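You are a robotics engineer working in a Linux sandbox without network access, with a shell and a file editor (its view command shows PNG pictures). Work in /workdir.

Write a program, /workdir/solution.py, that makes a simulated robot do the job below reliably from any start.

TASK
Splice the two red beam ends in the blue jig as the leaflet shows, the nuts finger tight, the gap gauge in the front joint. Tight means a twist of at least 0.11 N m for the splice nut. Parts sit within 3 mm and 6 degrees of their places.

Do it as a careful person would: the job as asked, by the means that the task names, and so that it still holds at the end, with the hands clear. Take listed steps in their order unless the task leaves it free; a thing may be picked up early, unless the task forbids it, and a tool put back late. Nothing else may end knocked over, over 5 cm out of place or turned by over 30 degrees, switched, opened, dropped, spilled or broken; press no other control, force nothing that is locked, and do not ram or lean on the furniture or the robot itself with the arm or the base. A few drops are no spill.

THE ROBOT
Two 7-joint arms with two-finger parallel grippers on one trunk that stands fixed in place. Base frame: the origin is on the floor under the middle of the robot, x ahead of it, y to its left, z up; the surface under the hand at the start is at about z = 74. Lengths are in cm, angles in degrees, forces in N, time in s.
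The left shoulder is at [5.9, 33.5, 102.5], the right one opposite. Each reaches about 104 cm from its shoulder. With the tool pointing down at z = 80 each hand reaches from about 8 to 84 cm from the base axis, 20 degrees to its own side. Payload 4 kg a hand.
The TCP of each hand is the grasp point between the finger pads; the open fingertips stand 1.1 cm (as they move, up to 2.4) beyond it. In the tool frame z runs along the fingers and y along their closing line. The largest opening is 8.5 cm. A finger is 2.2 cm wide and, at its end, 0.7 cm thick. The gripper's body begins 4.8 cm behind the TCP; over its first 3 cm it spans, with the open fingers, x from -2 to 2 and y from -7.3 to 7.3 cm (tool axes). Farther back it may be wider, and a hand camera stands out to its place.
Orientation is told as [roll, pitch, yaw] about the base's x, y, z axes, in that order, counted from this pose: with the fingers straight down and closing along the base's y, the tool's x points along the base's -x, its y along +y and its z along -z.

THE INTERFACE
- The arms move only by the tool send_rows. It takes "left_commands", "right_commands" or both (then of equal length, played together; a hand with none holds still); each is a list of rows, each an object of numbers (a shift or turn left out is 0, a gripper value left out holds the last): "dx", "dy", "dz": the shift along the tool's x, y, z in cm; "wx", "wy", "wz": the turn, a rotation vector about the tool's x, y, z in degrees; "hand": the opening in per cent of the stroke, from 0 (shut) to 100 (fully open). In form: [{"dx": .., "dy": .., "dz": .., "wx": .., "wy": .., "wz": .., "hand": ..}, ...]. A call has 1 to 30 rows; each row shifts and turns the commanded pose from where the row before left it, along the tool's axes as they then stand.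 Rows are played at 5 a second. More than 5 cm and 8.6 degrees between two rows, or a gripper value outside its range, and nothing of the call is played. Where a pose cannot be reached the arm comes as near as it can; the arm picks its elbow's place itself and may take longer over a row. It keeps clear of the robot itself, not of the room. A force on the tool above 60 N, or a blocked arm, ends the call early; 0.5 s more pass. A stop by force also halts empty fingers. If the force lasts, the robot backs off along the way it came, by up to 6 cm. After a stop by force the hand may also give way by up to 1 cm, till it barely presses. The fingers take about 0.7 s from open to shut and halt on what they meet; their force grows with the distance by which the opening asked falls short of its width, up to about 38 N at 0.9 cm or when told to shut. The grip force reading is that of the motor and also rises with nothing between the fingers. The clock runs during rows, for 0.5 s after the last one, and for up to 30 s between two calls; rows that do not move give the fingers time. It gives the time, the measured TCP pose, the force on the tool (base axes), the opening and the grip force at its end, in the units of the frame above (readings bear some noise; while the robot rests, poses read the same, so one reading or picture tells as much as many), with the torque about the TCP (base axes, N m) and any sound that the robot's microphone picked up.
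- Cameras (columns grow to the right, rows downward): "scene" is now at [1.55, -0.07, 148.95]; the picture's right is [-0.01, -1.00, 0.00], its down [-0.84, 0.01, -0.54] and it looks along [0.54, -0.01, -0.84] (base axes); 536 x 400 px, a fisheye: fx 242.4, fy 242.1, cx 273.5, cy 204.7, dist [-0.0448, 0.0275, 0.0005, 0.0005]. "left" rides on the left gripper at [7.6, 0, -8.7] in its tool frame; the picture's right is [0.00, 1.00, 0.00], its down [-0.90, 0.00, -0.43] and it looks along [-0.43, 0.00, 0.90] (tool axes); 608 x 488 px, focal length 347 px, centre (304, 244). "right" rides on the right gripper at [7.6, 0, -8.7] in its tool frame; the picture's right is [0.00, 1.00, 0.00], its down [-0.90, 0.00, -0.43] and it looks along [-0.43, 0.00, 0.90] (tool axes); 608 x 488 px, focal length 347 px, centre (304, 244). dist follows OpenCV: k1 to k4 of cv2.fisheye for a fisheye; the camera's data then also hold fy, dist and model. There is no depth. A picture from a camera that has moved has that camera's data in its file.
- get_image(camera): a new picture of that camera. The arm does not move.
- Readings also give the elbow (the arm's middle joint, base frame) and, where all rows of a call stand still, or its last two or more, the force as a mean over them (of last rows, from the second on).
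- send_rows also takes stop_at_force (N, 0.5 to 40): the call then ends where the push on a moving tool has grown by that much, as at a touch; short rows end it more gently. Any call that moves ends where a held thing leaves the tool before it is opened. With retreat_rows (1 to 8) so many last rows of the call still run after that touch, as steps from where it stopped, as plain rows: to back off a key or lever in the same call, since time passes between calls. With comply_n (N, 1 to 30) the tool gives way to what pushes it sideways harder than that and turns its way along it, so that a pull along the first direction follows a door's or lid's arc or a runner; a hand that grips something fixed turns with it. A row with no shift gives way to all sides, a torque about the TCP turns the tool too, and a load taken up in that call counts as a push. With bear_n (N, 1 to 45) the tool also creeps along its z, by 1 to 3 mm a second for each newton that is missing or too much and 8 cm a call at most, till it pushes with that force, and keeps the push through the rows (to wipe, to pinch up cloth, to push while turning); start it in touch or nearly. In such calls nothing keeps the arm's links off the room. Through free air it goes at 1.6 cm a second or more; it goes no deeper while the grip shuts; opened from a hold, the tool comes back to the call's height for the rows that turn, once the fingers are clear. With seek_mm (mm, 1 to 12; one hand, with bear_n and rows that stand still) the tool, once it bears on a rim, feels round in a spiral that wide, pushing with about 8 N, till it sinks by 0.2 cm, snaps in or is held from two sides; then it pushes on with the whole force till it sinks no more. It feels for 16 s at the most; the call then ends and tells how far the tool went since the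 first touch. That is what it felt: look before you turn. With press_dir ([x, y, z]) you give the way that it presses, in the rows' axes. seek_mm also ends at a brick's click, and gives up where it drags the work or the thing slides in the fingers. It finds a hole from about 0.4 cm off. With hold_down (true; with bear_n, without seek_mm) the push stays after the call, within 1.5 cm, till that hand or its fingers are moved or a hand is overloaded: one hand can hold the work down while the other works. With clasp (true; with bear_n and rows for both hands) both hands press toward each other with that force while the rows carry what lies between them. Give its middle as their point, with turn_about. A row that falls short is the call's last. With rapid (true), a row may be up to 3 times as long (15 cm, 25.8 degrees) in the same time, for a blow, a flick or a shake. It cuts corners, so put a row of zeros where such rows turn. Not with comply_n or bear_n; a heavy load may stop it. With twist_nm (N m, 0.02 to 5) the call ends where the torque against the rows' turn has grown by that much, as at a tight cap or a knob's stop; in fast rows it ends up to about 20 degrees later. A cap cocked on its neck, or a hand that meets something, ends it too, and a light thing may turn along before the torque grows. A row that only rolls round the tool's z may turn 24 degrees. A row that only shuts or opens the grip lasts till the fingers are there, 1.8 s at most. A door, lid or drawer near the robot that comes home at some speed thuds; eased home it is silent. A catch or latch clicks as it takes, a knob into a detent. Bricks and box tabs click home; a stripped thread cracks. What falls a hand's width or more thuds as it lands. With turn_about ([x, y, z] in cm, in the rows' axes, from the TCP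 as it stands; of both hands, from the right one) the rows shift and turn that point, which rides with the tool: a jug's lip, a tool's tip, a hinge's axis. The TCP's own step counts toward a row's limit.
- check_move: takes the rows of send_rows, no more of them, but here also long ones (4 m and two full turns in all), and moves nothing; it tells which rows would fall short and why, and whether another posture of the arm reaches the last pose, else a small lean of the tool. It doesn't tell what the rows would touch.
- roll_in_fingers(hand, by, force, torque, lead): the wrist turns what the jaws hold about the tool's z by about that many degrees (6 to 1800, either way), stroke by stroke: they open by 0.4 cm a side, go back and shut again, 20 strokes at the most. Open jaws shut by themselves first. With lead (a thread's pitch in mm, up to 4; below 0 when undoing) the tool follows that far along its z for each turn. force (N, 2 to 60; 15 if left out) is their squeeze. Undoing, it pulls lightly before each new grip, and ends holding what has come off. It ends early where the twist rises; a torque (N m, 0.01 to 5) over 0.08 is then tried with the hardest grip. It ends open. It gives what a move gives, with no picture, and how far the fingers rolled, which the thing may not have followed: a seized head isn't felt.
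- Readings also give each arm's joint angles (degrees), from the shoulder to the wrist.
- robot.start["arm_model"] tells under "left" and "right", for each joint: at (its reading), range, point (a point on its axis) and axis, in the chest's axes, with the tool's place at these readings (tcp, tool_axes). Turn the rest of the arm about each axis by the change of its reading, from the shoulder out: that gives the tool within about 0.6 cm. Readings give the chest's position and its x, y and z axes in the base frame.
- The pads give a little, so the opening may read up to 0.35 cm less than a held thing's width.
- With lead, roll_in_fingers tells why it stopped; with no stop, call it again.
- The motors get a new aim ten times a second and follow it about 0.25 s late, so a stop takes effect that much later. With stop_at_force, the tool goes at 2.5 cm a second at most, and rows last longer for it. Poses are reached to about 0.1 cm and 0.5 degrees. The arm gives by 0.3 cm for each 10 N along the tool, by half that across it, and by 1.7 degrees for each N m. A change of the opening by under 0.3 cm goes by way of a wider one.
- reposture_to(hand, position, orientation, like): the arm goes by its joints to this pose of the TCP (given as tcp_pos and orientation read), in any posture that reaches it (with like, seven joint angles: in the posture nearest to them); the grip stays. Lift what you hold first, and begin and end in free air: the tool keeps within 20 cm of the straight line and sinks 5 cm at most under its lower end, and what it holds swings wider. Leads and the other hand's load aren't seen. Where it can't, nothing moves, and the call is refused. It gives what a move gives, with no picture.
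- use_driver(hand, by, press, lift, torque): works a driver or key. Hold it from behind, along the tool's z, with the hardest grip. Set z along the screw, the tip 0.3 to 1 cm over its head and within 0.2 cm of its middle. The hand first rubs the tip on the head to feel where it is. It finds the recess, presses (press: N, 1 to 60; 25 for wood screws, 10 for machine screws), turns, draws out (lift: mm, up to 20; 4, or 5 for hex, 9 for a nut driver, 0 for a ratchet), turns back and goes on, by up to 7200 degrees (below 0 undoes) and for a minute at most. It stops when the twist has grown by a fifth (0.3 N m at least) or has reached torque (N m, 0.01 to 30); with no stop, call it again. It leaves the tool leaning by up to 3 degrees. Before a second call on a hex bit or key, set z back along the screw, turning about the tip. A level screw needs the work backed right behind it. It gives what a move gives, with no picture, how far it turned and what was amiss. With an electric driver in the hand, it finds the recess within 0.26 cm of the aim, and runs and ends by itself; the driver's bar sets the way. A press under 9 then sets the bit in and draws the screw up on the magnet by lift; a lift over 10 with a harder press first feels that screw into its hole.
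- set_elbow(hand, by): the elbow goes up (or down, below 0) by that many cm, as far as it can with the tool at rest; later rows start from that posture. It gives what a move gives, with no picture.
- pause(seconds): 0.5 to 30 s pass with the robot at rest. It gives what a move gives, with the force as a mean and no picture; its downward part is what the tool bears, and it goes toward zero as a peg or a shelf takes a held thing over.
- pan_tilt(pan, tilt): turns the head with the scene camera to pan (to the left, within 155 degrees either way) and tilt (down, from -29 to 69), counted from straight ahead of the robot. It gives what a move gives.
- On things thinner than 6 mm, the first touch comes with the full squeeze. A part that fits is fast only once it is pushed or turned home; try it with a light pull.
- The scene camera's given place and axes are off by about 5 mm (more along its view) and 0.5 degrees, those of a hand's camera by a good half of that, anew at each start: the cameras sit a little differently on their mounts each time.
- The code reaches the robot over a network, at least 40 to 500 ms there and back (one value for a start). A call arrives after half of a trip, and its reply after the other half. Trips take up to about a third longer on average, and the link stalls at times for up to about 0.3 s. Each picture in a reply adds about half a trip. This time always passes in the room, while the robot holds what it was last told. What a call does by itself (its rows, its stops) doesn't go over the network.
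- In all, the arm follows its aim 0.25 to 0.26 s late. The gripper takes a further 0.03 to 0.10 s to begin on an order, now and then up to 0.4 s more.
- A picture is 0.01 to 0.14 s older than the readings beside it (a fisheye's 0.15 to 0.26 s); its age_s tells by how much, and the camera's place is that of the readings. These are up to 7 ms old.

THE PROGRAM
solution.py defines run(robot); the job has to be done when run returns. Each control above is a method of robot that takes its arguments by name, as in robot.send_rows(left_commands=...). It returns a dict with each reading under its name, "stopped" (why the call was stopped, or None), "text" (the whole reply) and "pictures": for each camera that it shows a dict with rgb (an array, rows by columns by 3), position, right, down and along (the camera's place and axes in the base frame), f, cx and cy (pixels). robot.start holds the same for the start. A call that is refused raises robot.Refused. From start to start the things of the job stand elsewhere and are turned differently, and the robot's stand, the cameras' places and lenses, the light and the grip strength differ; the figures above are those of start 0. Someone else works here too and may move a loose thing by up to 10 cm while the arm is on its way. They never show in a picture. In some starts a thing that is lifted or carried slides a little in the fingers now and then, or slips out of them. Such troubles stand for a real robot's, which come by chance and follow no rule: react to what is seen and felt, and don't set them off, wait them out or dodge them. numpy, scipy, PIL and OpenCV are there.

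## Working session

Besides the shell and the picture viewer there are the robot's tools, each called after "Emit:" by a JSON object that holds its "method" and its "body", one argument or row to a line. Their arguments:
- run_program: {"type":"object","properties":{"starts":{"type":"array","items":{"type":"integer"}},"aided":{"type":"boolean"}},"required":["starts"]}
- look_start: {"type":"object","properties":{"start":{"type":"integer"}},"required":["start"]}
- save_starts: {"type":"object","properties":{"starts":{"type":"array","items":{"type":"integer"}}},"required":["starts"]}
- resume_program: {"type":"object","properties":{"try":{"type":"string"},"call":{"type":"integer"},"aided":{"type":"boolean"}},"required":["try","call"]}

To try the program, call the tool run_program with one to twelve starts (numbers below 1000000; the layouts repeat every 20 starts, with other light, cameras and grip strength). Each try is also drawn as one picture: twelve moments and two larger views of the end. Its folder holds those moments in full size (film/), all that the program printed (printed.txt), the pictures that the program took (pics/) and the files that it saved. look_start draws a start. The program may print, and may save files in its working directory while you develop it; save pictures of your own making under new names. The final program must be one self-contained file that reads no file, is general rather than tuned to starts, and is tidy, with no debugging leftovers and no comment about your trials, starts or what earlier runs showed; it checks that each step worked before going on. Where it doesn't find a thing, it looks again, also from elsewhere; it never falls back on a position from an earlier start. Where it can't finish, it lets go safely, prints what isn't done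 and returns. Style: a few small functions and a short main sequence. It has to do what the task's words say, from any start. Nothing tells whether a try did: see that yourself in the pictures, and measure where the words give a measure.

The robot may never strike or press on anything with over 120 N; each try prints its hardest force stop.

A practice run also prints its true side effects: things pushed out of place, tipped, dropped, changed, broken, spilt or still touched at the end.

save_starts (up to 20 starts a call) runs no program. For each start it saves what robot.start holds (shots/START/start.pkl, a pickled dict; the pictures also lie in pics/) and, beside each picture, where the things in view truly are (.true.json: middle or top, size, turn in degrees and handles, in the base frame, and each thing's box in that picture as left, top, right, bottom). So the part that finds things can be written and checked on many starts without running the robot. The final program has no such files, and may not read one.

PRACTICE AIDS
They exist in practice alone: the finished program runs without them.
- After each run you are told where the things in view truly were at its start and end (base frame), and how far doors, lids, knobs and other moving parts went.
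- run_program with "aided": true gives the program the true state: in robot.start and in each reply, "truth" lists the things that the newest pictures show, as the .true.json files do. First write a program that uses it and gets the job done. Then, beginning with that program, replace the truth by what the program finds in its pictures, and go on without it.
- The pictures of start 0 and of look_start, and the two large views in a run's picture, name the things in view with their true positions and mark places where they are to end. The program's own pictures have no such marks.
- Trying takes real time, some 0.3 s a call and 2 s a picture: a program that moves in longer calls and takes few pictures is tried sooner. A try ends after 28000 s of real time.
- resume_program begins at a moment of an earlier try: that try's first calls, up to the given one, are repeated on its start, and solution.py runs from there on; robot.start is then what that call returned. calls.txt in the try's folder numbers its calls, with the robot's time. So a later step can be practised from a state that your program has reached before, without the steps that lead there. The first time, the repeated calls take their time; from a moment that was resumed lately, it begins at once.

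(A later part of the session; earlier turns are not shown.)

View /workdir/tmp/a.png

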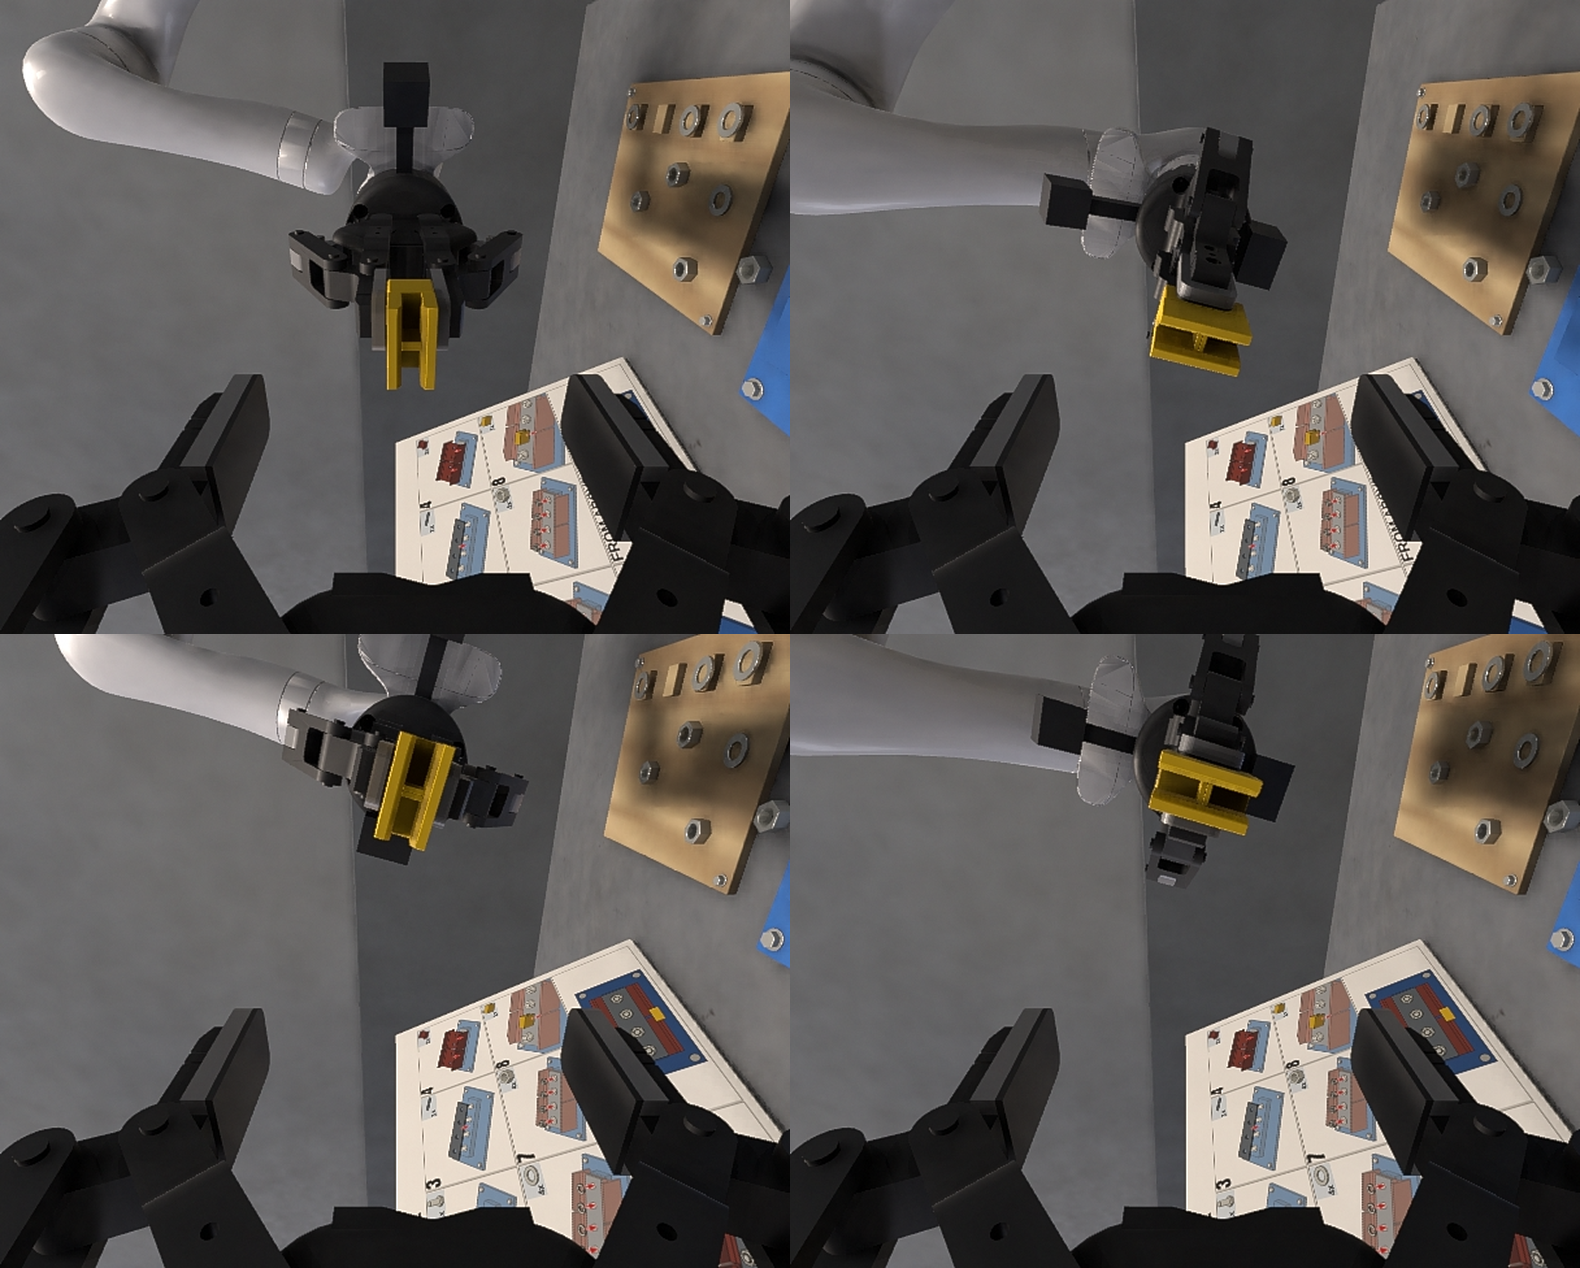

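```bash
cd /workdir && ls && wc -l src/*.py && cat src/a_geom.py src/b_vision.py
```

```text
base.py
build.py
col.py
dev.py
e1.py
geo.py
mont.py
off.py
pics
runs
sec.sh
shots
show.py
solution.py
src
start0
t1.py
t10.py
t11.py
t2.py
t3.py
t4.py
t5.py
t6.py
t7.py
t8.py
t9.py
t_cal.py
tab.py
tmp
v.py
x1.py
x2.py
x3.py
  181 src/a_geom.py
  214 src/b_vision.py
  211 src/c_find.py
  137 src/d_arm.py
   99 src/e_bench.py
  234 src/f_task.py
 1076 total
"""Beam splice: find every part by fitting its edges in the hand cameras, then stack the parts by touch.

Lengths are in cm, angles in degrees; poses are 4 x 4 matrices in the base frame.
"""
from collections import namedtuple

import cv2
import numpy as np
from scipy import ndimage
from scipy.spatial.transform import Rotation

TABLE = 74.0
HOLES = (7.05, 2.45, -2.45, -7.05)


# ---------------------------------------------------------------- poses

def shift(x=0.0, y=0.0, z=0.0):
    pose = np.eye(4)
    pose[:3, 3] = x, y, z
    return pose


def turn(x=0.0, y=0.0, z=0.0):
    pose = np.eye(4)
    pose[:3, :3] = cv2.Rodrigues(np.radians([x, y, z]))[0]
    return pose


def rotvec(pose):
    return Rotation.from_matrix(pose[:3, :3]).as_rotvec(degrees=True)


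def moved(pose, points):
    return points @ pose[:3, :3].T + pose[:3, 3]


def placed(pose, position):
    pose = pose.copy()
    pose[:3, 3] = position
    return pose


def yaw_of(pose):
    return np.degrees(np.arctan2(-pose[0, 1], pose[1, 1]))


def tilt_of(pose):
    return np.degrees(np.arccos(np.clip(pose[2, 2], -1, 1)))


def wrap(angle, period=360.0):
    return (angle + period / 2) % period - period / 2


def unit(vectors):
    return vectors / (norm(vectors, axis=-1, keepdims=True) + 1e-9)


def apart(a, b):
    return norm(a[:2, 3] - b[:2, 3])


def grid(*axes):
    return np.stack(np.meshgrid(*axes, indexing="ij"), -1).reshape(-1, len(axes))


inv, norm = np.linalg.inv, np.linalg.norm
DOWN = turn(y=180)


# ---------------------------------------------------------------- shapes

class Prism:
    """A convex outline drawn up from z = low to z = high."""

    def __init__(self, outline, low, high):
        self.outline, self.low, self.high = np.array(outline, float), low, high
        self.sides = np.roll(self.outline, -1, 0) - self.outline
        self.normals = unit(self.sides[:, ::-1] * [1, -1])
        self.offsets = (self.normals * self.outline).sum(1)
        self.middle = self.outline.mean(0)
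        self.radius = norm(self.outline[0] - self.middle) if len(outline) > 8 else None

    def distance(self, points):
        x, y, z = points[..., 0], points[..., 1], points[..., 2]
        if self.radius:
            walls = [np.hypot(x - self.middle[0], y - self.middle[1]) - self.radius]
        else:
            walls = [x * n[0] + y * n[1] - d for n, d in zip(self.normals, self.offsets)]
        return np.maximum.reduce(walls + [self.low - z, z - self.high])

    def edges(self, step):
        """Rows of point, direction and radius; a radius marks the outline of a round wall."""
        def spread(length):
            count = max(1, round(length / step))
            return (np.arange(count) + 0.5) / count
        heights = self.low + (self.high - self.low) * spread(self.high - self.low)
        rows = [[*(corner + t * side), z, *unit(side), 0, 0] for corner, side in zip(self.outline, self.sides)
                for t in spread(norm(side)) for z in (self.low, self.high)]
        if self.radius:
            return rows + [[*self.middle, z, 0, 0, 1, r] for z in heights for r in (self.radius, -self.radius)]
        return rows + [[*corner, z, 0, 0, 1, 0] for corner in self.outline for z in heights]


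def box(length, width, low, high, x=0.0, y=0.0):
    return Prism(np.array([[1, 1], [-1, 1], [-1, -1], [1, -1]]) * [length / 2, width / 2] + [x, y], low, high)


def disc(width, low, high, x=0.0, y=0.0, corners=20):
    angles = np.arange(corners) * 2 * np.pi / corners
    radius = width / 2 / np.cos(np.pi / corners)
    return Prism(radius * np.c_[np.cos(angles), np.sin(angles)] + [x, y], low, high)


def hexagon(width, low, high, x=0.0, y=0.0):
    return disc(width, low, high, x, y, 6)


def screw(width, low, x, y):
    return disc(width, low, low + 0.2, x, y, 12), disc(0.68 * width, low + 0.2, low + 0.42 * width, x, y, 9)


class Shape:
    """Prisms with holes; period is the turn about z after which the shape looks the same."""

    def __init__(self, name, solids, holes=(), period=360, step=0.3):
        self.name, self.solids, self.holes, self.period, self.step = name, solids, holes, period, step
        rows = [row for prism in solids for row in prism.edges(step)]
        rows += [row for prism in holes for row in prism.edges(0.3) if not row[5]]
        rows = np.array(rows)
        self.points, self.directions, self.radii = rows[:, :3], rows[:, 3:6], rows[:, 6:]
        self.size = norm(self.points, axis=1).max()

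    def distance(self, points):
        inside = np.minimum.reduce([prism.distance(points) for prism in self.solids])
        return np.maximum.reduce([inside] + [-prism.distance(points) for prism in self.holes])

    def foot(self, pose):
        """How far the lowest point lies under the middle."""
        return -(self.points @ pose[2, :3]).min()

    def hides(self, points, eye):
        reach = np.geomspace(0.08, min(1.5 * self.size, 7), 12)[:, None, None]
        return (self.distance(points + reach * unit(eye - points)) < -0.012).any(0)

    def seen_from(self, eye):
        """The points and directions of the edges that an eye sees, all in the shape's own frame."""
        points = self.points + self.radii * unit(np.cross(self.directions, eye - self.points))
        seen = ~self.hides(points, eye)
        return points[seen], self.directions[seen]


BOLT = Shape("bolt", [hexagon(1.88, -1.88, -1.13), disc(1.08, -1.13, 1.88)], period=60)
NUT = Shape("nut", [hexagon(1.88, -0.5, 0.5)], [disc(1.26, -0.5, 0.5)], 60)
WASHER = Shape("washer", [disc(2.4, -0.12, 0.12, corners=28)], [disc(1.35, -0.12, 0.12)], 15)
PLATE = Shape("cover plate", [box(5, 18.4, -0.3, 0.3)], [disc(1.35, -0.3, 0.3, y=y) for y in HOLES], 180, 0.6)
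BEAM = Shape("beam end", [box(0.55, 9, -2.75, 2.75, x) for x in (4.725, -4.725)] + [box(9.4, 9, -0.2, 0.2)],
             [disc(1.35, -0.2, 0.2, y=y) for y in (2.3, -2.3)], 180, 0.6)
GAUGE = Shape("gap gauge", [box(1.7, 3.2, -1.4, 1.4)], [box(0.66, 3.2, -1.4, 0)], 180)
JIG = Shape("jig", [box(13.95, 24.95, 0, 0.95), box(4.35, 18.95, 0.95, 2.9)]
            + [part for x, y in grid([5.7, -5.7], [11.2, -11.2]) for part in screw(1.5, 1, x, y)],
            [hexagon(2.05, 2.25, 2.9, y=y) for y in HOLES], 180, 0.8)
BOARD = Shape("board", [box(19, 23, 0, 0.8), *screw(1.05, 0.8, 8.7, 10.7), *screw(1.05, 0.8, -8.7, -10.7)]
              + [box(2.5, 1.5, 0.8, 1.6, -6.2, y) for y in (7.5, 2.5, -2.5, -7.5)], step=0.8)
RACK = Shape("rack", [box(15, 14.4, 0, 0.6), box(14, 1.6, 0.6, 2, y=4.65), box(14, 1.6, 0.6, 2, y=-4.65),
                      *screw(1.05, 0.6, 0, 0)], period=180, step=0.8)
LEAFLET = Shape("leaflet", [box(30, 45, -6, 0, x=15)], step=3)

# The ways in which a part may lie: its tilt and the step in which its heading is tried.
RESTS = {
    BOLT: [turn(z=a) for a in range(0, 60, 12)] + [turn(z=a) @ shift(y=-0.6) @ turn(x=97) for a in range(0, 360, 12)],
    NUT: [turn(z=a) for a in range(0, 60, 12)] + [turn(z=a) @ turn(x=34) for a in range(0, 360, 18)]
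    + [turn(z=a) @ turn(x=90) for a in range(0, 180, 15)],
    WASHER: [turn()] + [turn(z=a) @ turn(x=27) for a in range(0, 360, 30)],
    GAUGE: [turn(z=a) @ rest for rest in (turn(), turn(y=90), turn(x=90)) for a in range(0, 360, 10)][18:],
    PLATE: [turn(z=a) @ shift(y=y) for y in HOLES for a in range(0, 180, 4)],
    BEAM: [turn(z=a) for a in range(0, 180, 5)],
    BOARD: [turn(z=a) for a in range(-24, 25, 3)],
    RACK: [turn(z=a) for a in range(-24, 25, 3)],
}


# ---------------------------------------------------------------- the hand's own shape

def finger_reach(width):
    """How far the fingertips stand beyond the TCP at an opening."""
    return float(np.interp(width, [0, 1.3, 2.45, 3.2, 4.1, 5.05, 6, 7.2, 8.5],
                           [2.4, 2.43, 2.4, 2.33, 2.23, 2.09, 1.88, 1.56, 1.09]))


def finger_points(width, side):
    """Points on the skin of one finger and its links, in the tool frame."""
    ups = np.array([0, 0.4, 0.8, 1.2, 1.6, 2.2, 2.9, 3.6, 4.4, 5.4, 6.5])
    thick = np.interp(ups, [0, 1.6, 2.2, 3.6, 4.4, 6.5], [0.72, 0.75, 1.2, 1.5, 2.7, 3.3])
    half = np.interp(ups, [3.6, 4.4, 6.5], [1.1, 1.5, 2.0])
    return np.array([[x * h, side * (width / 2 + y * t), finger_reach(width) - up]
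                     for up, t, h in zip(ups, thick, half) for x, y in grid([-1, -0.5, 0, 0.5, 1], [0, 0.5, 1])])


HAND_BODY = np.vstack([
    grid([-2, 0, 2], np.linspace(-7, 7, 9), [-4.8, -7.8]),
    grid([-4.6, 0, 4.6], [-4.6, 0, 4.6], [-9, -13, -18, -24, -31]),
    grid([8.5], [-4.6, 0, 4.6], [-13, -18]),
    moved(shift(7.6, 0, -8.7) @ turn(y=-25.5), grid([-2.3, 0, 2.3], [-2.3, 0, 2.3], [0.2, -2.8])),
])


# ---------------------------------------------------------------- pictures

def lookup(image, pixels, order=cv2.INTER_LINEAR):
    return cv2.remap(image, pixels.astype(np.float32), None, order)


def camera_pose(picture):
    return np.vstack([np.column_stack([picture[key] for key in ("right", "down", "along", "position")]), [0, 0, 0, 1]])


class View:
    """A picture of a hand camera, with its edges worked out and the fingers masked."""

    def __init__(self, picture, arm):
        self.rgb, self.focus = picture["rgb"], picture["f"]
        self.centre = np.array([picture["cx"], picture["cy"]]) - 0.5
        self.tool, self.pose = arm.pose, arm.pose @ arm.mount
        free = np.ones(self.rgb.shape[:2], np.float32)
        free[-40:] = 0
        for side in (1, -1):
            for section in np.lib.stride_tricks.sliding_window_view(finger_points(arm.width, side), (30, 3))[::15, 0]:
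                cv2.fillConvexPoly(free, cv2.convexHull(self.project(moved(arm.pose, section)).astype(np.int32)), 0)
        self.free = cv2.erode(free, np.ones((9, 9)), borderValue=0)
        smooth = cv2.GaussianBlur(np.sqrt(self.rgb.astype(np.float32) + 8) * 20, (0, 0), 0.8)
        self.gx, self.gy = cv2.Scharr(smooth, -1, 1, 0) / 32, cv2.Scharr(smooth, -1, 0, 1) / 32
        doubled = np.dstack([(self.gx ** 2 - self.gy ** 2).sum(2), (2 * self.gx * self.gy).sum(2)])
        power = norm(doubled, axis=2)
        floor = max(10 * np.median(power[self.free > 0]), 14)
        self.lines = doubled * (self.free / (power + floor + 0.7 * cv2.GaussianBlur(power, (0, 0), 1.5)))[..., None]
        self.blurs = {0: self.lines}

    def project(self, points):
        local = (points - self.pose[:3, 3]) @ self.pose[:3, :3]
        return self.centre + self.focus * local[..., :2] / np.maximum(local[..., 2:], 0.1)

    def shows(self, points):
        return lookup(self.free, self.project(points).reshape(1, -1, 2))[0] > 0.99

    def field(self, blur):
        """Edge directions as doubled angles, so that dark-to-bright equals bright-to-dark."""
        if blur not in self.blurs:
            self.blurs[blur] = cv2.GaussianBlur(self.lines, (0, 0), blur)
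        return self.blurs[blur]

    def overlook(self, things):
        """Masks the edges of known things, so that they are not taken for something else."""
        for thing in things:
            if thing.shape is LEAFLET:
                continue
            points, normals = self.outline(thing.shape, thing.pose)
            if thing.shape is BOARD:
                bare = abs(points).max(1) > 8.4
                points, normals = points[bare], normals[bare]
            points = moved(thing.pose, points)
            half = 0.55 * thing.shape.step * self.focus / norm(points - self.pose[:3, 3], axis=1, keepdims=True)
            middles, along = self.project(points), half * normals[:, ::-1] * [1, -1]
            cv2.polylines(self.free, np.stack([middles - along, middles + along], 1).round().astype(np.int32), False, 0, 3)
        self.lines *= self.free[..., None]
        self.blurs = {0: self.lines}
        return self

    def outline(self, shape, pose, others=()):
        """The shape's visible edge points in its own frame, with their normals in the picture."""
        eye = self.pose[:3, 3]
        points, directions = shape.seen_from(moved(inv(pose), eye))
        for other in others:
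            seen = ~other.shape.hides(moved(inv(other.pose) @ pose, points), moved(inv(other.pose), eye))
            points, directions = points[seen], directions[seen]
        along = self.project(moved(pose, points + 0.01 * directions)) - self.project(moved(pose, points))
        long = norm(along, axis=1) > 0.003 * self.focus / norm(eye - pose[:3, 3])
        return points[long], unit(along[long])[:, ::-1] * [1, -1]

    def nearest_edges(self, shape, pose, reach, others=()):
        """Edge points of the shape, the picture's edges within reach pixels of them, and the normals."""
        points, normals = self.outline(shape, pose, others)
        if not len(points):
            return points, normals, normals
        pixels, steps = self.project(moved(pose, points)), np.arange(-reach - 0.5, reach + 0.6, 0.5)
        across = pixels[:, None] + steps[:, None] * normals[:, None]
        gx, gy = lookup(self.gx, across, cv2.INTER_CUBIC), lookup(self.gy, across, cv2.INTER_CUBIC)
        slope = norm(gx * normals[:, None, :1] + gy * normals[:, None, 1:], axis=2)
        aligned = (slope ** 2 > 0.75 * (gx ** 2 + gy ** 2).sum(2))[:, 1:-1]
        before, at, after = slope[:, :-2], slope[:, 1:-1], slope[:, 2:]
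        merit = (aligned & (at >= before) & (at > after) & (at > 2.5)) * at / (at + 10) * np.exp(-(steps[1:-1] / reach) ** 2)
        offsets = steps[1:-1] + 0.25 * (before - after) / np.minimum(before - 2 * at + after, -1e-6)
        found = pixels + np.take_along_axis(offsets, merit.argmax(1)[:, None], 1) * normals
        good = (merit.max(1) > 0) & self.shows(moved(pose, points))
        return points[good], found[good], normals[good]


# ---------------------------------------------------------------- fitting shapes to pictures

class Thing:
    """A shape at a pose. The score is the share of its edges that were seen, or 1 if it stays where it is."""

    def __init__(self, shape, pose, score=1.0):
        self.shape, self.pose, self.score = shape, pose, score

    def distance(self, points):
        return self.shape.distance(moved(inv(self.pose), points))


def agreement(shape, pose, views, offsets=np.zeros((1, 3)), blur=0, others=()):
    """For each offset of the pose, the share of the shape's edges that the pictures show."""
    total, weight, thin = 0.0, 0.0, len(shape.points) // 110 + 1 if blur else 1
    for view in views:
        points, normals = view.outline(shape, pose, others)
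        if len(points):
            pixels = view.project(moved(pose, points[::thin]) + offsets[:, None])
            nx, ny = normals[::thin].T
            field = lookup(view.field(blur), pixels)
            total = total + field[..., 0] @ (nx * nx - ny * ny) + field[..., 1] @ (2 * nx * ny)
            weight = weight + lookup(view.free, pixels).sum(1)
    return total / np.maximum(weight, 0.25 * len(views) * len(shape.points) / thin + 1) + np.zeros(len(offsets))


def solve(errors, count, scale, stiffness):
    """A few robust Gauss-Newton steps from zero; stiffness holds back what the errors leave open."""
    start = errors(np.zeros(count))
    slopes = np.column_stack([(errors(step) - start) / 1e-3 for step in np.eye(count) * 1e-3])
    change = np.zeros(count)
    for _ in range(5):
        weighted = slopes.T / (1 + ((start + slopes @ change) / scale) ** 2)
        change = -np.linalg.solve(weighted @ slopes + np.diag(stiffness), weighted @ start)
    return change


def nudged(pose, change):
    return placed(turn(*change[3:6]) @ pose, pose[:3, 3] + change[:3])


def misfit(views, pose, edges):
    return np.concatenate([((view.project(moved(pose, points)) - found) * normals).sum(1)
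                           for view, (points, found, normals) in zip(views, edges)])


FREE = np.array([20, 20, 20, 0.03, 0.03, 0.03])
LEVEL = np.array([20, 20, 1e12, 1e12, 1e12, 0.03])
PINCHED = np.array([100, 2e4, 100, 3, 0.1, 0.1])


def fit(shape, pose, views, stiffness=FREE, reaches=(5, 4, 3, 2, 2), others=()):
    """The pose drawn onto the pictures' edges."""
    for reach in reaches:
        edges = [view.nearest_edges(shape, pose, reach, others) for view in views]
        pose = nudged(pose, solve(lambda c: misfit(views, nudged(pose, c), edges), 6, reach / 4, stiffness))
    return Thing(shape, pose, float(agreement(shape, pose, views, others=others)[0]))


def search(shape, poses, views, offsets, blur, keep=1, others=()):
    """The best few of the poses, each at the best of the offsets."""
    found = []
    for pose in poses:
        scores = agreement(shape, pose, views, offsets, blur, others)
        found.append((scores.max(), shift(*offsets[scores.argmax()]) @ pose))
    return [pose for _, pose in sorted(found, key=lambda item: -item[0])[:keep]]


def around(reach, step, heights=(0,)):
    steps = np.arange(-reach, reach + step / 2, step)
    return grid(steps, steps, heights)


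def best(things):
    return max(things, key=lambda thing: thing.score, default=None)


def fit_mount(views, mount, jig):
    """The camera's true seat on the hand and the jig's pose, from pictures taken from all sides."""
    def seat(change):
        for view in views:
            view.pose = view.tool @ nudged(mount, change)
        return nudged(mount, change)

    def errors(change):
        seat(change[6:])
        return misfit(views, nudged(jig, change), edges)

    edges = []
    for view in views:
        own = search(JIG, [jig @ turn(z=yaw) for yaw in (-1.5, 0, 1.5)], [view], around(1.5, 0.15), 1.5)[0]
        edges.append(view.nearest_edges(JIG, fit(JIG, own, [view], FREE * 300).pose, 2))
    for reach in (4, 3, 2, 2, 2):
        change = solve(errors, 12, 3 if reach == 4 else reach / 5, np.r_[LEVEL, FREE])
        jig, mount = nudged(jig, change), seat(change[6:])
        edges = [view.nearest_edges(JIG, jig, reach) for view in views]
    return mount, Thing(JIG, jig, float(agreement(JIG, jig, views)[0]))
```

```bash
cd /workdir && cat src/c_find.py src/d_arm.py
```

```text
# ---------------------------------------------------------------- finding things on the table

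CELL = 0.4
SURE, LIKELY = 0.38, 0.3
SMALL = (BOLT, NUT, WASHER)
COUNTS = {BOLT: 4, NUT: 4, WASHER: 4, PLATE: 2, BEAM: 2, GAUGE: 1, BOARD: 1, RACK: 1}


def clearance(things, points):
    """The least distance of the points from the table and the things."""
    near = [(thing, points[norm(points - thing.pose[:3, 3], axis=1) < thing.shape.size + 4]) for thing in things]
    return min([points[:, 2].min() - TABLE] + [thing.distance(some).min() for thing, some in near if len(some)])


def floors(shape, things, spot):
    """The heights on which a shape may lie at and around a spot."""
    if shape.size > 3:
        return TABLE + np.array({PLATE: [0, 1, 2], BEAM: [0, 1]}.get(shape, [0]))
    heights = TABLE + np.arange(0, 7, 0.05)
    columns = (around(0.9, 0.9, heights - 0.025) + [spot[0], spot[1], 0]).reshape(9, -1, 3)
    solid = np.any([columns[..., 2] < TABLE] + [thing.distance(columns) < 0 for thing in things], axis=0)
    return np.unique((solid * heights).max(1))


def screens(things, spot):
    """The large things that may hide a part of what lies at a spot."""
    return [thing for thing in things if thing.shape in (PLATE, BEAM) and norm(thing.pose[:3, 3] - spot) < 13]


def nearest_views(views, spot, count):
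    seeing = [view for view in views if view.shows(around(1, 1) + spot).mean() > 0.3]
    return sorted(seeing, key=lambda view: norm(view.pose[:3, 3] - spot))[:count]


def refit(thing, views, known):
    """The thing fitted to the pictures; one that seems to lie level on what is known does so exactly."""
    shape, others = thing.shape, screens(known, thing.pose[:3, 3])
    free = fit(shape, thing.pose, views, others=others)
    if free.pose[2, 2] < 0 and shape not in (BOLT, GAUGE):
        free.pose = free.pose @ turn(x=180)
    spot, tilt = free.pose[:3, 3], tilt_of(free.pose)
    rise = min(floors(shape, known, spot) + shape.foot(turn()) - spot[2], key=abs)
    if tilt < 22 and abs(rise) < 0.5:
        level = fit(shape, shift(*spot) @ shift(z=rise) @ turn(z=yaw_of(free.pose)), views, LEVEL, (3, 2, 2), others)
        if level.score > free.score - 0.04 or tilt * shape.size < 8:
            return Thing(shape, level.pose, max(level.score, free.score) + 0.02)
    return free


def identify(shapes, spot, reach, views, known):
    """The one of the shapes that fits the pictures best within reach of a spot, resting on what is known."""
    found = []
    for shape in shapes:
        poses = [shift(spot[0], spot[1], shape.foot(rest)) @ rest for rest in RESTS[shape]]
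        step, blur = (0.2, 1.3) if shape.size < 3 else (0.5, 3)
        offsets = around(reach, step, floors(shape, known, spot) - TABLE)
        for pose in search(shape, [shift(z=TABLE) @ pose for pose in poses], views, offsets, blur, 3, screens(known, spot)):
            found.append(refit(Thing(shape, pose), views, known))
    return best(thing for thing in found if thing.shape.size > 3
                or abs(clearance(known, moved(thing.pose, thing.shape.points))) < 0.28)


def commonest(rgb):
    """The colour of the table: the middle one of the duller and darker colours."""
    colours = rgb[rgb.sum(2) > 30].astype(float)
    vivid = np.ptp(colours, axis=1)
    return np.median(colours[vivid <= np.median(vivid)], axis=0)


def colour_masks(rgb):
    """Which places show which material; the table's grey is 1."""
    red, green, blue = np.moveaxis(rgb, 2, 0)
    return {JIG: (blue > 1.6 * red) & (blue > 0.6),
            BEAM: (red > 1.6 * green) & (green < 1.5 * blue) & (red > 0.4),
            GAUGE: (green > 2.1 * blue) & (red < 1.6 * green) & (green > 0.7),
            BOARD: (red > 1.45 * blue) & (red < 1.5 * green) & (green < 2.1 * blue) & (red > 0.5),
            LEAFLET: np.minimum(red, blue) > 1.35}


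def raised(cells, height):
    return np.dstack([cells, np.full(cells.shape[:2], height)])


def area(pose, xs, ys):
    """The middles of small square cells that cover a rectangle around a pose."""
    return np.dstack(np.meshgrid(np.arange(*xs, CELL), np.arange(*ys, CELL), indexing="ij")) + pose[:2, 3]


def mosaic(views, points, value=lambda view: view.rgb):
    """What the pictures hold at the points; the nearest cameras count most."""
    weights = [(lookup(view.free, view.project(points)) * (30 / norm(points - view.pose[:3, 3], axis=2)) ** 10)[..., None]
               for view in views]
    total = sum(weight * np.atleast_3d(lookup(value(view), view.project(points))) for view, weight in zip(views, weights))
    return total / (sum(weights) + 1e-9)


def peaks(values, cells, width, least):
    """The spots where the values, averaged over a width, are greatest; the strongest first."""
    values = ndimage.gaussian_filter(values.astype(float), width / CELL / 3.5, mode="constant")
    tops = (values == ndimage.maximum_filter(values, 5)) & (values > least)
    return cells[tops][np.argsort(-values[tops])]


def clutter(view):
    """High where edges of all directions come together, as at a small part or a hole."""
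    return cv2.GaussianBlur(norm(view.lines, axis=2), (0, 0), 7) - norm(view.field(7), axis=2)


def spot_jig(picture):
    """The rough pose of the jig, as the largest patch of blue that the head camera sees on the table."""
    cells = area(shift(), (25, 95), (-50, 50))
    local = moved(inv(camera_pose(picture)), raised(cells, TABLE + 1))
    lens = np.array([[picture["f"], 0, picture["cx"]], [0, picture["fy"], picture["cy"]], [0, 0, 1]])
    pixels = cv2.fisheye.distortPoints(local[..., :2] / local[..., 2:], lens, np.array(picture["dist"], float))
    rgb = lookup(picture["rgb"], pixels)
    blue = colour_masks(rgb / commonest(rgb))[JIG]
    points = largest_patch(ndimage.binary_opening(ndimage.binary_fill_holes(blue), iterations=3), cells)
    if len(points) * CELL ** 2 < 200:
        return None
    middle, sides, yaw = cv2.minAreaRect(points.astype(np.float32))
    return shift(*middle, TABLE) @ turn(z=wrap(yaw + 90 * (sides[0] > sides[1]), 180))


def largest_patch(mask, cells):
    labels = ndimage.label(mask)[0]
    return cells[labels == np.bincount(labels.ravel(), minlength=2)[1:].argmax() + 1]


def materials(views, points):
    rgb = mosaic(views, points)
    return colour_masks(rgb / commonest(rgb))


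def find_leaflet(views, jig):
    """The leaflet that leans behind the jig, by the line on which it stands."""
    cells = area(jig, (-20, 32), (-50, 50))
    rgb = mosaic(views, raised(cells, TABLE + 0.3))
    white = colour_masks(rgb / commonest(rgb))[LEAFLET] & (cells[..., 0] > jig[0, 3] + 7)
    points, feet = largest_patch(ndimage.binary_closing(white), cells), []
    if len(points) * CELL ** 2 < 100:
        return []
    for yaw in np.arange(-35, 35, 0.5):
        local = points @ turn(z=yaw)[:2, :2]
        feet.append((local[local[:, 0] < np.percentile(local[:, 0], 0.2) + 1], yaw))
    foot, yaw = max(feet, key=lambda item: len(item[0]))
    pose = turn(z=yaw) @ shift(*np.median(foot, axis=0) - [0.6, 0], TABLE) @ turn(y=-63)
    sheet = area(shift(), (1, 14), (-35, 35))
    across = largest_patch(colour_masks(mosaic(views, moved(pose, raised(sheet, 0))) / commonest(rgb))[LEAFLET], sheet)[:, 1]
    return [Thing(LEAFLET, pose @ shift(y=(across.min() + across.max()) / 2))]


def behind(leaflet, spot):
    _, across, out = moved(inv(leaflet.pose), spot)
    return out < 0.5 and abs(across) < 22 - 0.3 * out


def overlap(a, b):
    return (norm(a.pose[:3, 3] - b.pose[:3, 3]) < 1.3 and max(a.shape.size, b.shape.size) < 3
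            or b.distance(moved(a.pose, 0.8 * a.shape.points)).min() < -0.03)


def gather(shapes, spots, reach, views, known, least, most):
    """What lies at the spots, each thing once; the search ends when there are enough sure ones."""
    found = []
    for spot in spots:
        spot = np.r_[spot, TABLE + 1.5]
        taken = any(thing.distance(np.r_[spot[:2], thing.pose[2, 3]]) < 0.7
                    for thing in found + known if SURE < thing.score < 1)
        if taken or any(behind(thing, spot) for thing in known if thing.shape is LEAFLET):
            continue
        thing = identify(shapes, spot, reach, nearest_views(views, spot, 3), known)
        rivals = [other for other in found + known if thing and other.score < 1 and overlap(thing, other)]
        if thing and thing.score > max([least] + [1 if other in known else other.score for other in rivals]):
            found = [other for other in found if other not in rivals] + [thing]
        if sum(thing.score > SURE + 0.1 for thing in found) >= most:
            break
    return sorted(found, key=lambda thing: -thing.score)


def find_things(views, cells, known):
    """The things that are still missing from the known ones, as far as the pictures show them on the cells."""
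    things = list(known)
    masks = materials(views, raised(cells, TABLE + 2))

    def missing(shape):
        return max(0, COUNTS[shape] - sum(thing.shape is shape and thing.score > SURE for thing in things))

    def cluttered(height):
        for view in views:
            view.overlook(things)
        return peaks(mosaic(views, raised(cells, TABLE + height), clutter)[..., 0], cells, 1.6, 0.09)

    def between_plates():
        plates = [thing.pose[:2, 3] for thing in things if thing.shape is PLATE]
        return [(a + b) / 2 for a, b in zip(plates, plates[1:])]

    for shape, spots, reach, least in ((BOARD, lambda: peaks(masks[BOARD], cells, 22, 0.5)[:1], 2.5, 0.25),
                                       (BEAM, lambda: peaks(masks[BEAM], cells, 10, 0.4), 2.5, SURE),
                                       (GAUGE, lambda: peaks(masks[GAUGE], cells, 3, 0.3), 1.4, LIKELY),
                                       (PLATE, lambda: sorted(cluttered(2.3), key=lambda spot: -spot[1]), 1, 0.45),
                                       (RACK, between_plates, 3, 0.25)):
        if missing(shape):
            found = gather([shape], spots(), reach, views, things, least, missing(shape))[:missing(shape)]
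            things += [Thing(shape, thing.pose) if shape in (BOARD, RACK) else thing for thing in found]
    for least in (SURE, 0.2):
        shapes = [shape for shape in SMALL if missing(shape)]
        if shapes:
            things += gather(shapes, cluttered(1.3), 1.4, views, things, least, sum(map(missing, shapes)))
    return things[len(known):]


# ---------------------------------------------------------------- an arm

class Trouble(Exception):
    """Something did not go as planned."""


class Arm:
    """One arm with its camera; load is the thing in its fingers, in the tool frame."""

    def __init__(self, robot, side):
        self.robot, self.side, self.load = robot, side, None
        self.shoulder = np.add(robot.start["chest position"], robot.start["arm_model"][side]["point"][1])
        self.sign = np.sign(self.shoulder[1])
        self.rest = shift(42, 52 * self.sign, 102) @ turn(z=90 * self.sign) @ DOWN
        self.read(robot.start)
        self.mount = inv(self.pose) @ camera_pose(robot.start["pictures"][side])

    def read(self, reply):
        told = shift(*reply[self.side + "_tcp_pos"])
        told[:3, :3] = Rotation.from_euler("xyz", reply[self.side + "_orientation"], degrees=True).as_matrix()
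        self.pose = told @ DOWN
        self.width = reply[self.side + "_gripper_width"]
        self.force = np.array(reply[self.side + "_contact_force"])
        return reply

    def call(self, control, **arguments):
        return self.read(getattr(self.robot, control)(hand=self.side, **arguments))

    def send(self, rows, **options):
        """Plays the rows; gives the reason if they were stopped."""
        for first in range(0, len(rows), 30):
            reply = self.read(self.robot.send_rows(**{self.side + "_commands": rows[first:first + 30]}, **options))
            if self.load and (self.width < 0.25 or "left the tool" in (reply["stopped"] or "")):
                lost, self.load = self.load, None
                raise Trouble(f"the {lost.shape.name} slipped out of the fingers")
            if reply["stopped"]:
                return reply["stopped"]
        return None

    def follow(self, poses, **options):
        steps = [inv(a) @ b for a, b in zip([self.pose] + poses, poses)]
        return self.send([dict(zip(("dx", "dy", "dz", "wx", "wy", "wz"), map(float, [*step[:3, 3], *rotvec(step)])))
                          for step in steps], **options)

    def grip(self, width):
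        if abs(width - self.width) > 0.1:
            self.send([{"hand": float(np.clip(width / 8.5 * 100, 0, 100))}, {}])

    def look(self):
        self.send([{}])
        return View(self.robot.get_image(camera=self.side)["pictures"][self.side], self)

    def posture(self, pose):
        """With the elbow up: the distance from shoulder to wrist, the wrist's bend and its roll."""
        reach = pose[:3, 3] - 31 * pose[:3, 2] - self.shoulder
        span = norm(reach)
        along = min((span ** 2 + 42.1 ** 2 - 31.4 ** 2) / (2 * span), 42.1)
        up = unit(np.cross(reach, np.cross([0, 0, 1], reach)))
        forearm = unit(reach * (1 - along / span) - up * np.sqrt(42.1 ** 2 - along ** 2)) @ pose[:3, :3]
        return span, np.degrees(np.arccos(forearm[2])), np.degrees(np.arctan2(-forearm[1], forearm[0]))

    def reaches(self, pose):
        span, bend, roll = self.posture(pose)
        return 28 < span < 70.5 and 15 < bend < 108 and abs(roll) < 150

    def strain(self, pose):
        """Small where the wrist has little to roll, and the camera is on the robot's side."""
        roll = self.posture(pose)[2]
        return (abs(roll - self.posture(self.pose)[2]) + 1.5 * abs(abs(roll) - 100)) / 150

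    def path(self, start, end, step=4.0):
        """Poses from start to end, turning the way that keeps the wrist within its range."""
        def parts(pose):
            lean = unit(np.cross([0, 0, -1], pose[:3, 2])) * (180 - tilt_of(pose))
            return np.r_[pose[:3, 3], lean, yaw_of(turn(*-lean) @ pose)]
        a, b = parts(start), parts(end)
        rolled = self.posture(start)[2] - self.posture(end)[2]
        b[6] = a[6] + rolled + wrap(b[6] - a[6] - rolled)
        count = int(np.ceil(max(norm((b - a)[:3]), norm((b - a)[3:]) / 1.75) / step - 1e-6))
        return [shift(*s[:3]) @ turn(*s[3:6]) @ turn(z=s[6]) @ DOWN for s in np.linspace(a, b, count + 1)[1:]]

    def room(self, things, poses, width=None):
        """The least distance of the hand and its load from the things, over all of the poses."""
        points = [HAND_BODY] + [finger_points(width or self.width, side) for side in (1, -1)]
        if self.load and not width:
            points.append(moved(self.load.pose, self.load.shape.points))
        return clearance(things, np.vstack([moved(pose, np.vstack(points)) for pose in poses]))

    def travel(self, end, things):
        """Goes to a pose by the lowest way that is clear, if need be nearer to the robot."""
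        def way(stops, step):
            return [pose for a, b in zip(stops, stops[1:]) for pose in self.path(a, b, step)] + [end]
        needed = min(2.5, self.room(things, [self.pose, end]) - 0.2)
        for rise, back in sorted(grid([0, 2, 4, 7, 11, 16], [0, 8, 16]), key=sum):
            a, b = shift(z=rise) @ self.pose, shift(z=rise) @ end
            stops = [self.pose, a, shift(x=-back) @ a, shift(x=-back) @ b, b, end]
            if self.room(things, way(stops, 1.5)) >= needed:
                stopped = self.follow(way(stops, 3.0 if self.load else 4.0))
                if stopped:
                    raise Trouble(stopped)
                return
        raise Trouble("no clear way for the arm")

    def settle(self, pose):
        """Corrects the last fraction of a millimetre."""
        for _ in range(4):
            turned = norm(rotvec(inv(self.pose) @ pose)) > 0.45
            if apart(self.pose, pose) < 0.05 and not turned:
                break
            self.follow([pose if turned else placed(self.pose, pose[:3, 3])] * 2)

    def creep(self, pose, step, force):
        """Goes straight to a pose in steps of this length, and tells whether it met something."""
        return bool(self.follow(self.path(self.pose, pose, step) + [pose], stop_at_force=force))

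    def rise(self, height):
        end = shift(z=height) @ self.pose
        return self.follow(self.path(self.pose, end, 1.5) + [end])

    def park(self):
        self.call("reposture_to", position=self.rest[:3, 3].tolist(), orientation=[0, 0, float(yaw_of(self.rest))],
                  like=[-27, 15, 0, 97, 0, 68, 117])

    def heading(self, spot):
        return np.degrees(np.arctan2(spot[1] - self.shoulder[1], spot[0] - self.shoulder[0]))

    def look_from(self, spot, roll, height, things):
        """A picture from above a spot, leaning toward the shoulder as far as reach and room demand."""
        axis = unit(np.cross([0, 0, 1], self.shoulder - spot))
        for lean in range(0, 49, 8):
            pose = shift(*spot) @ turn(*axis * lean) @ turn(z=self.heading(spot) + 180 - roll) @ DOWN @ shift(z=-height)
            if self.reaches(pose) and self.room(things, [pose]) > 3:
                self.travel(pose, things)
                return [self.look()]
        return []
```

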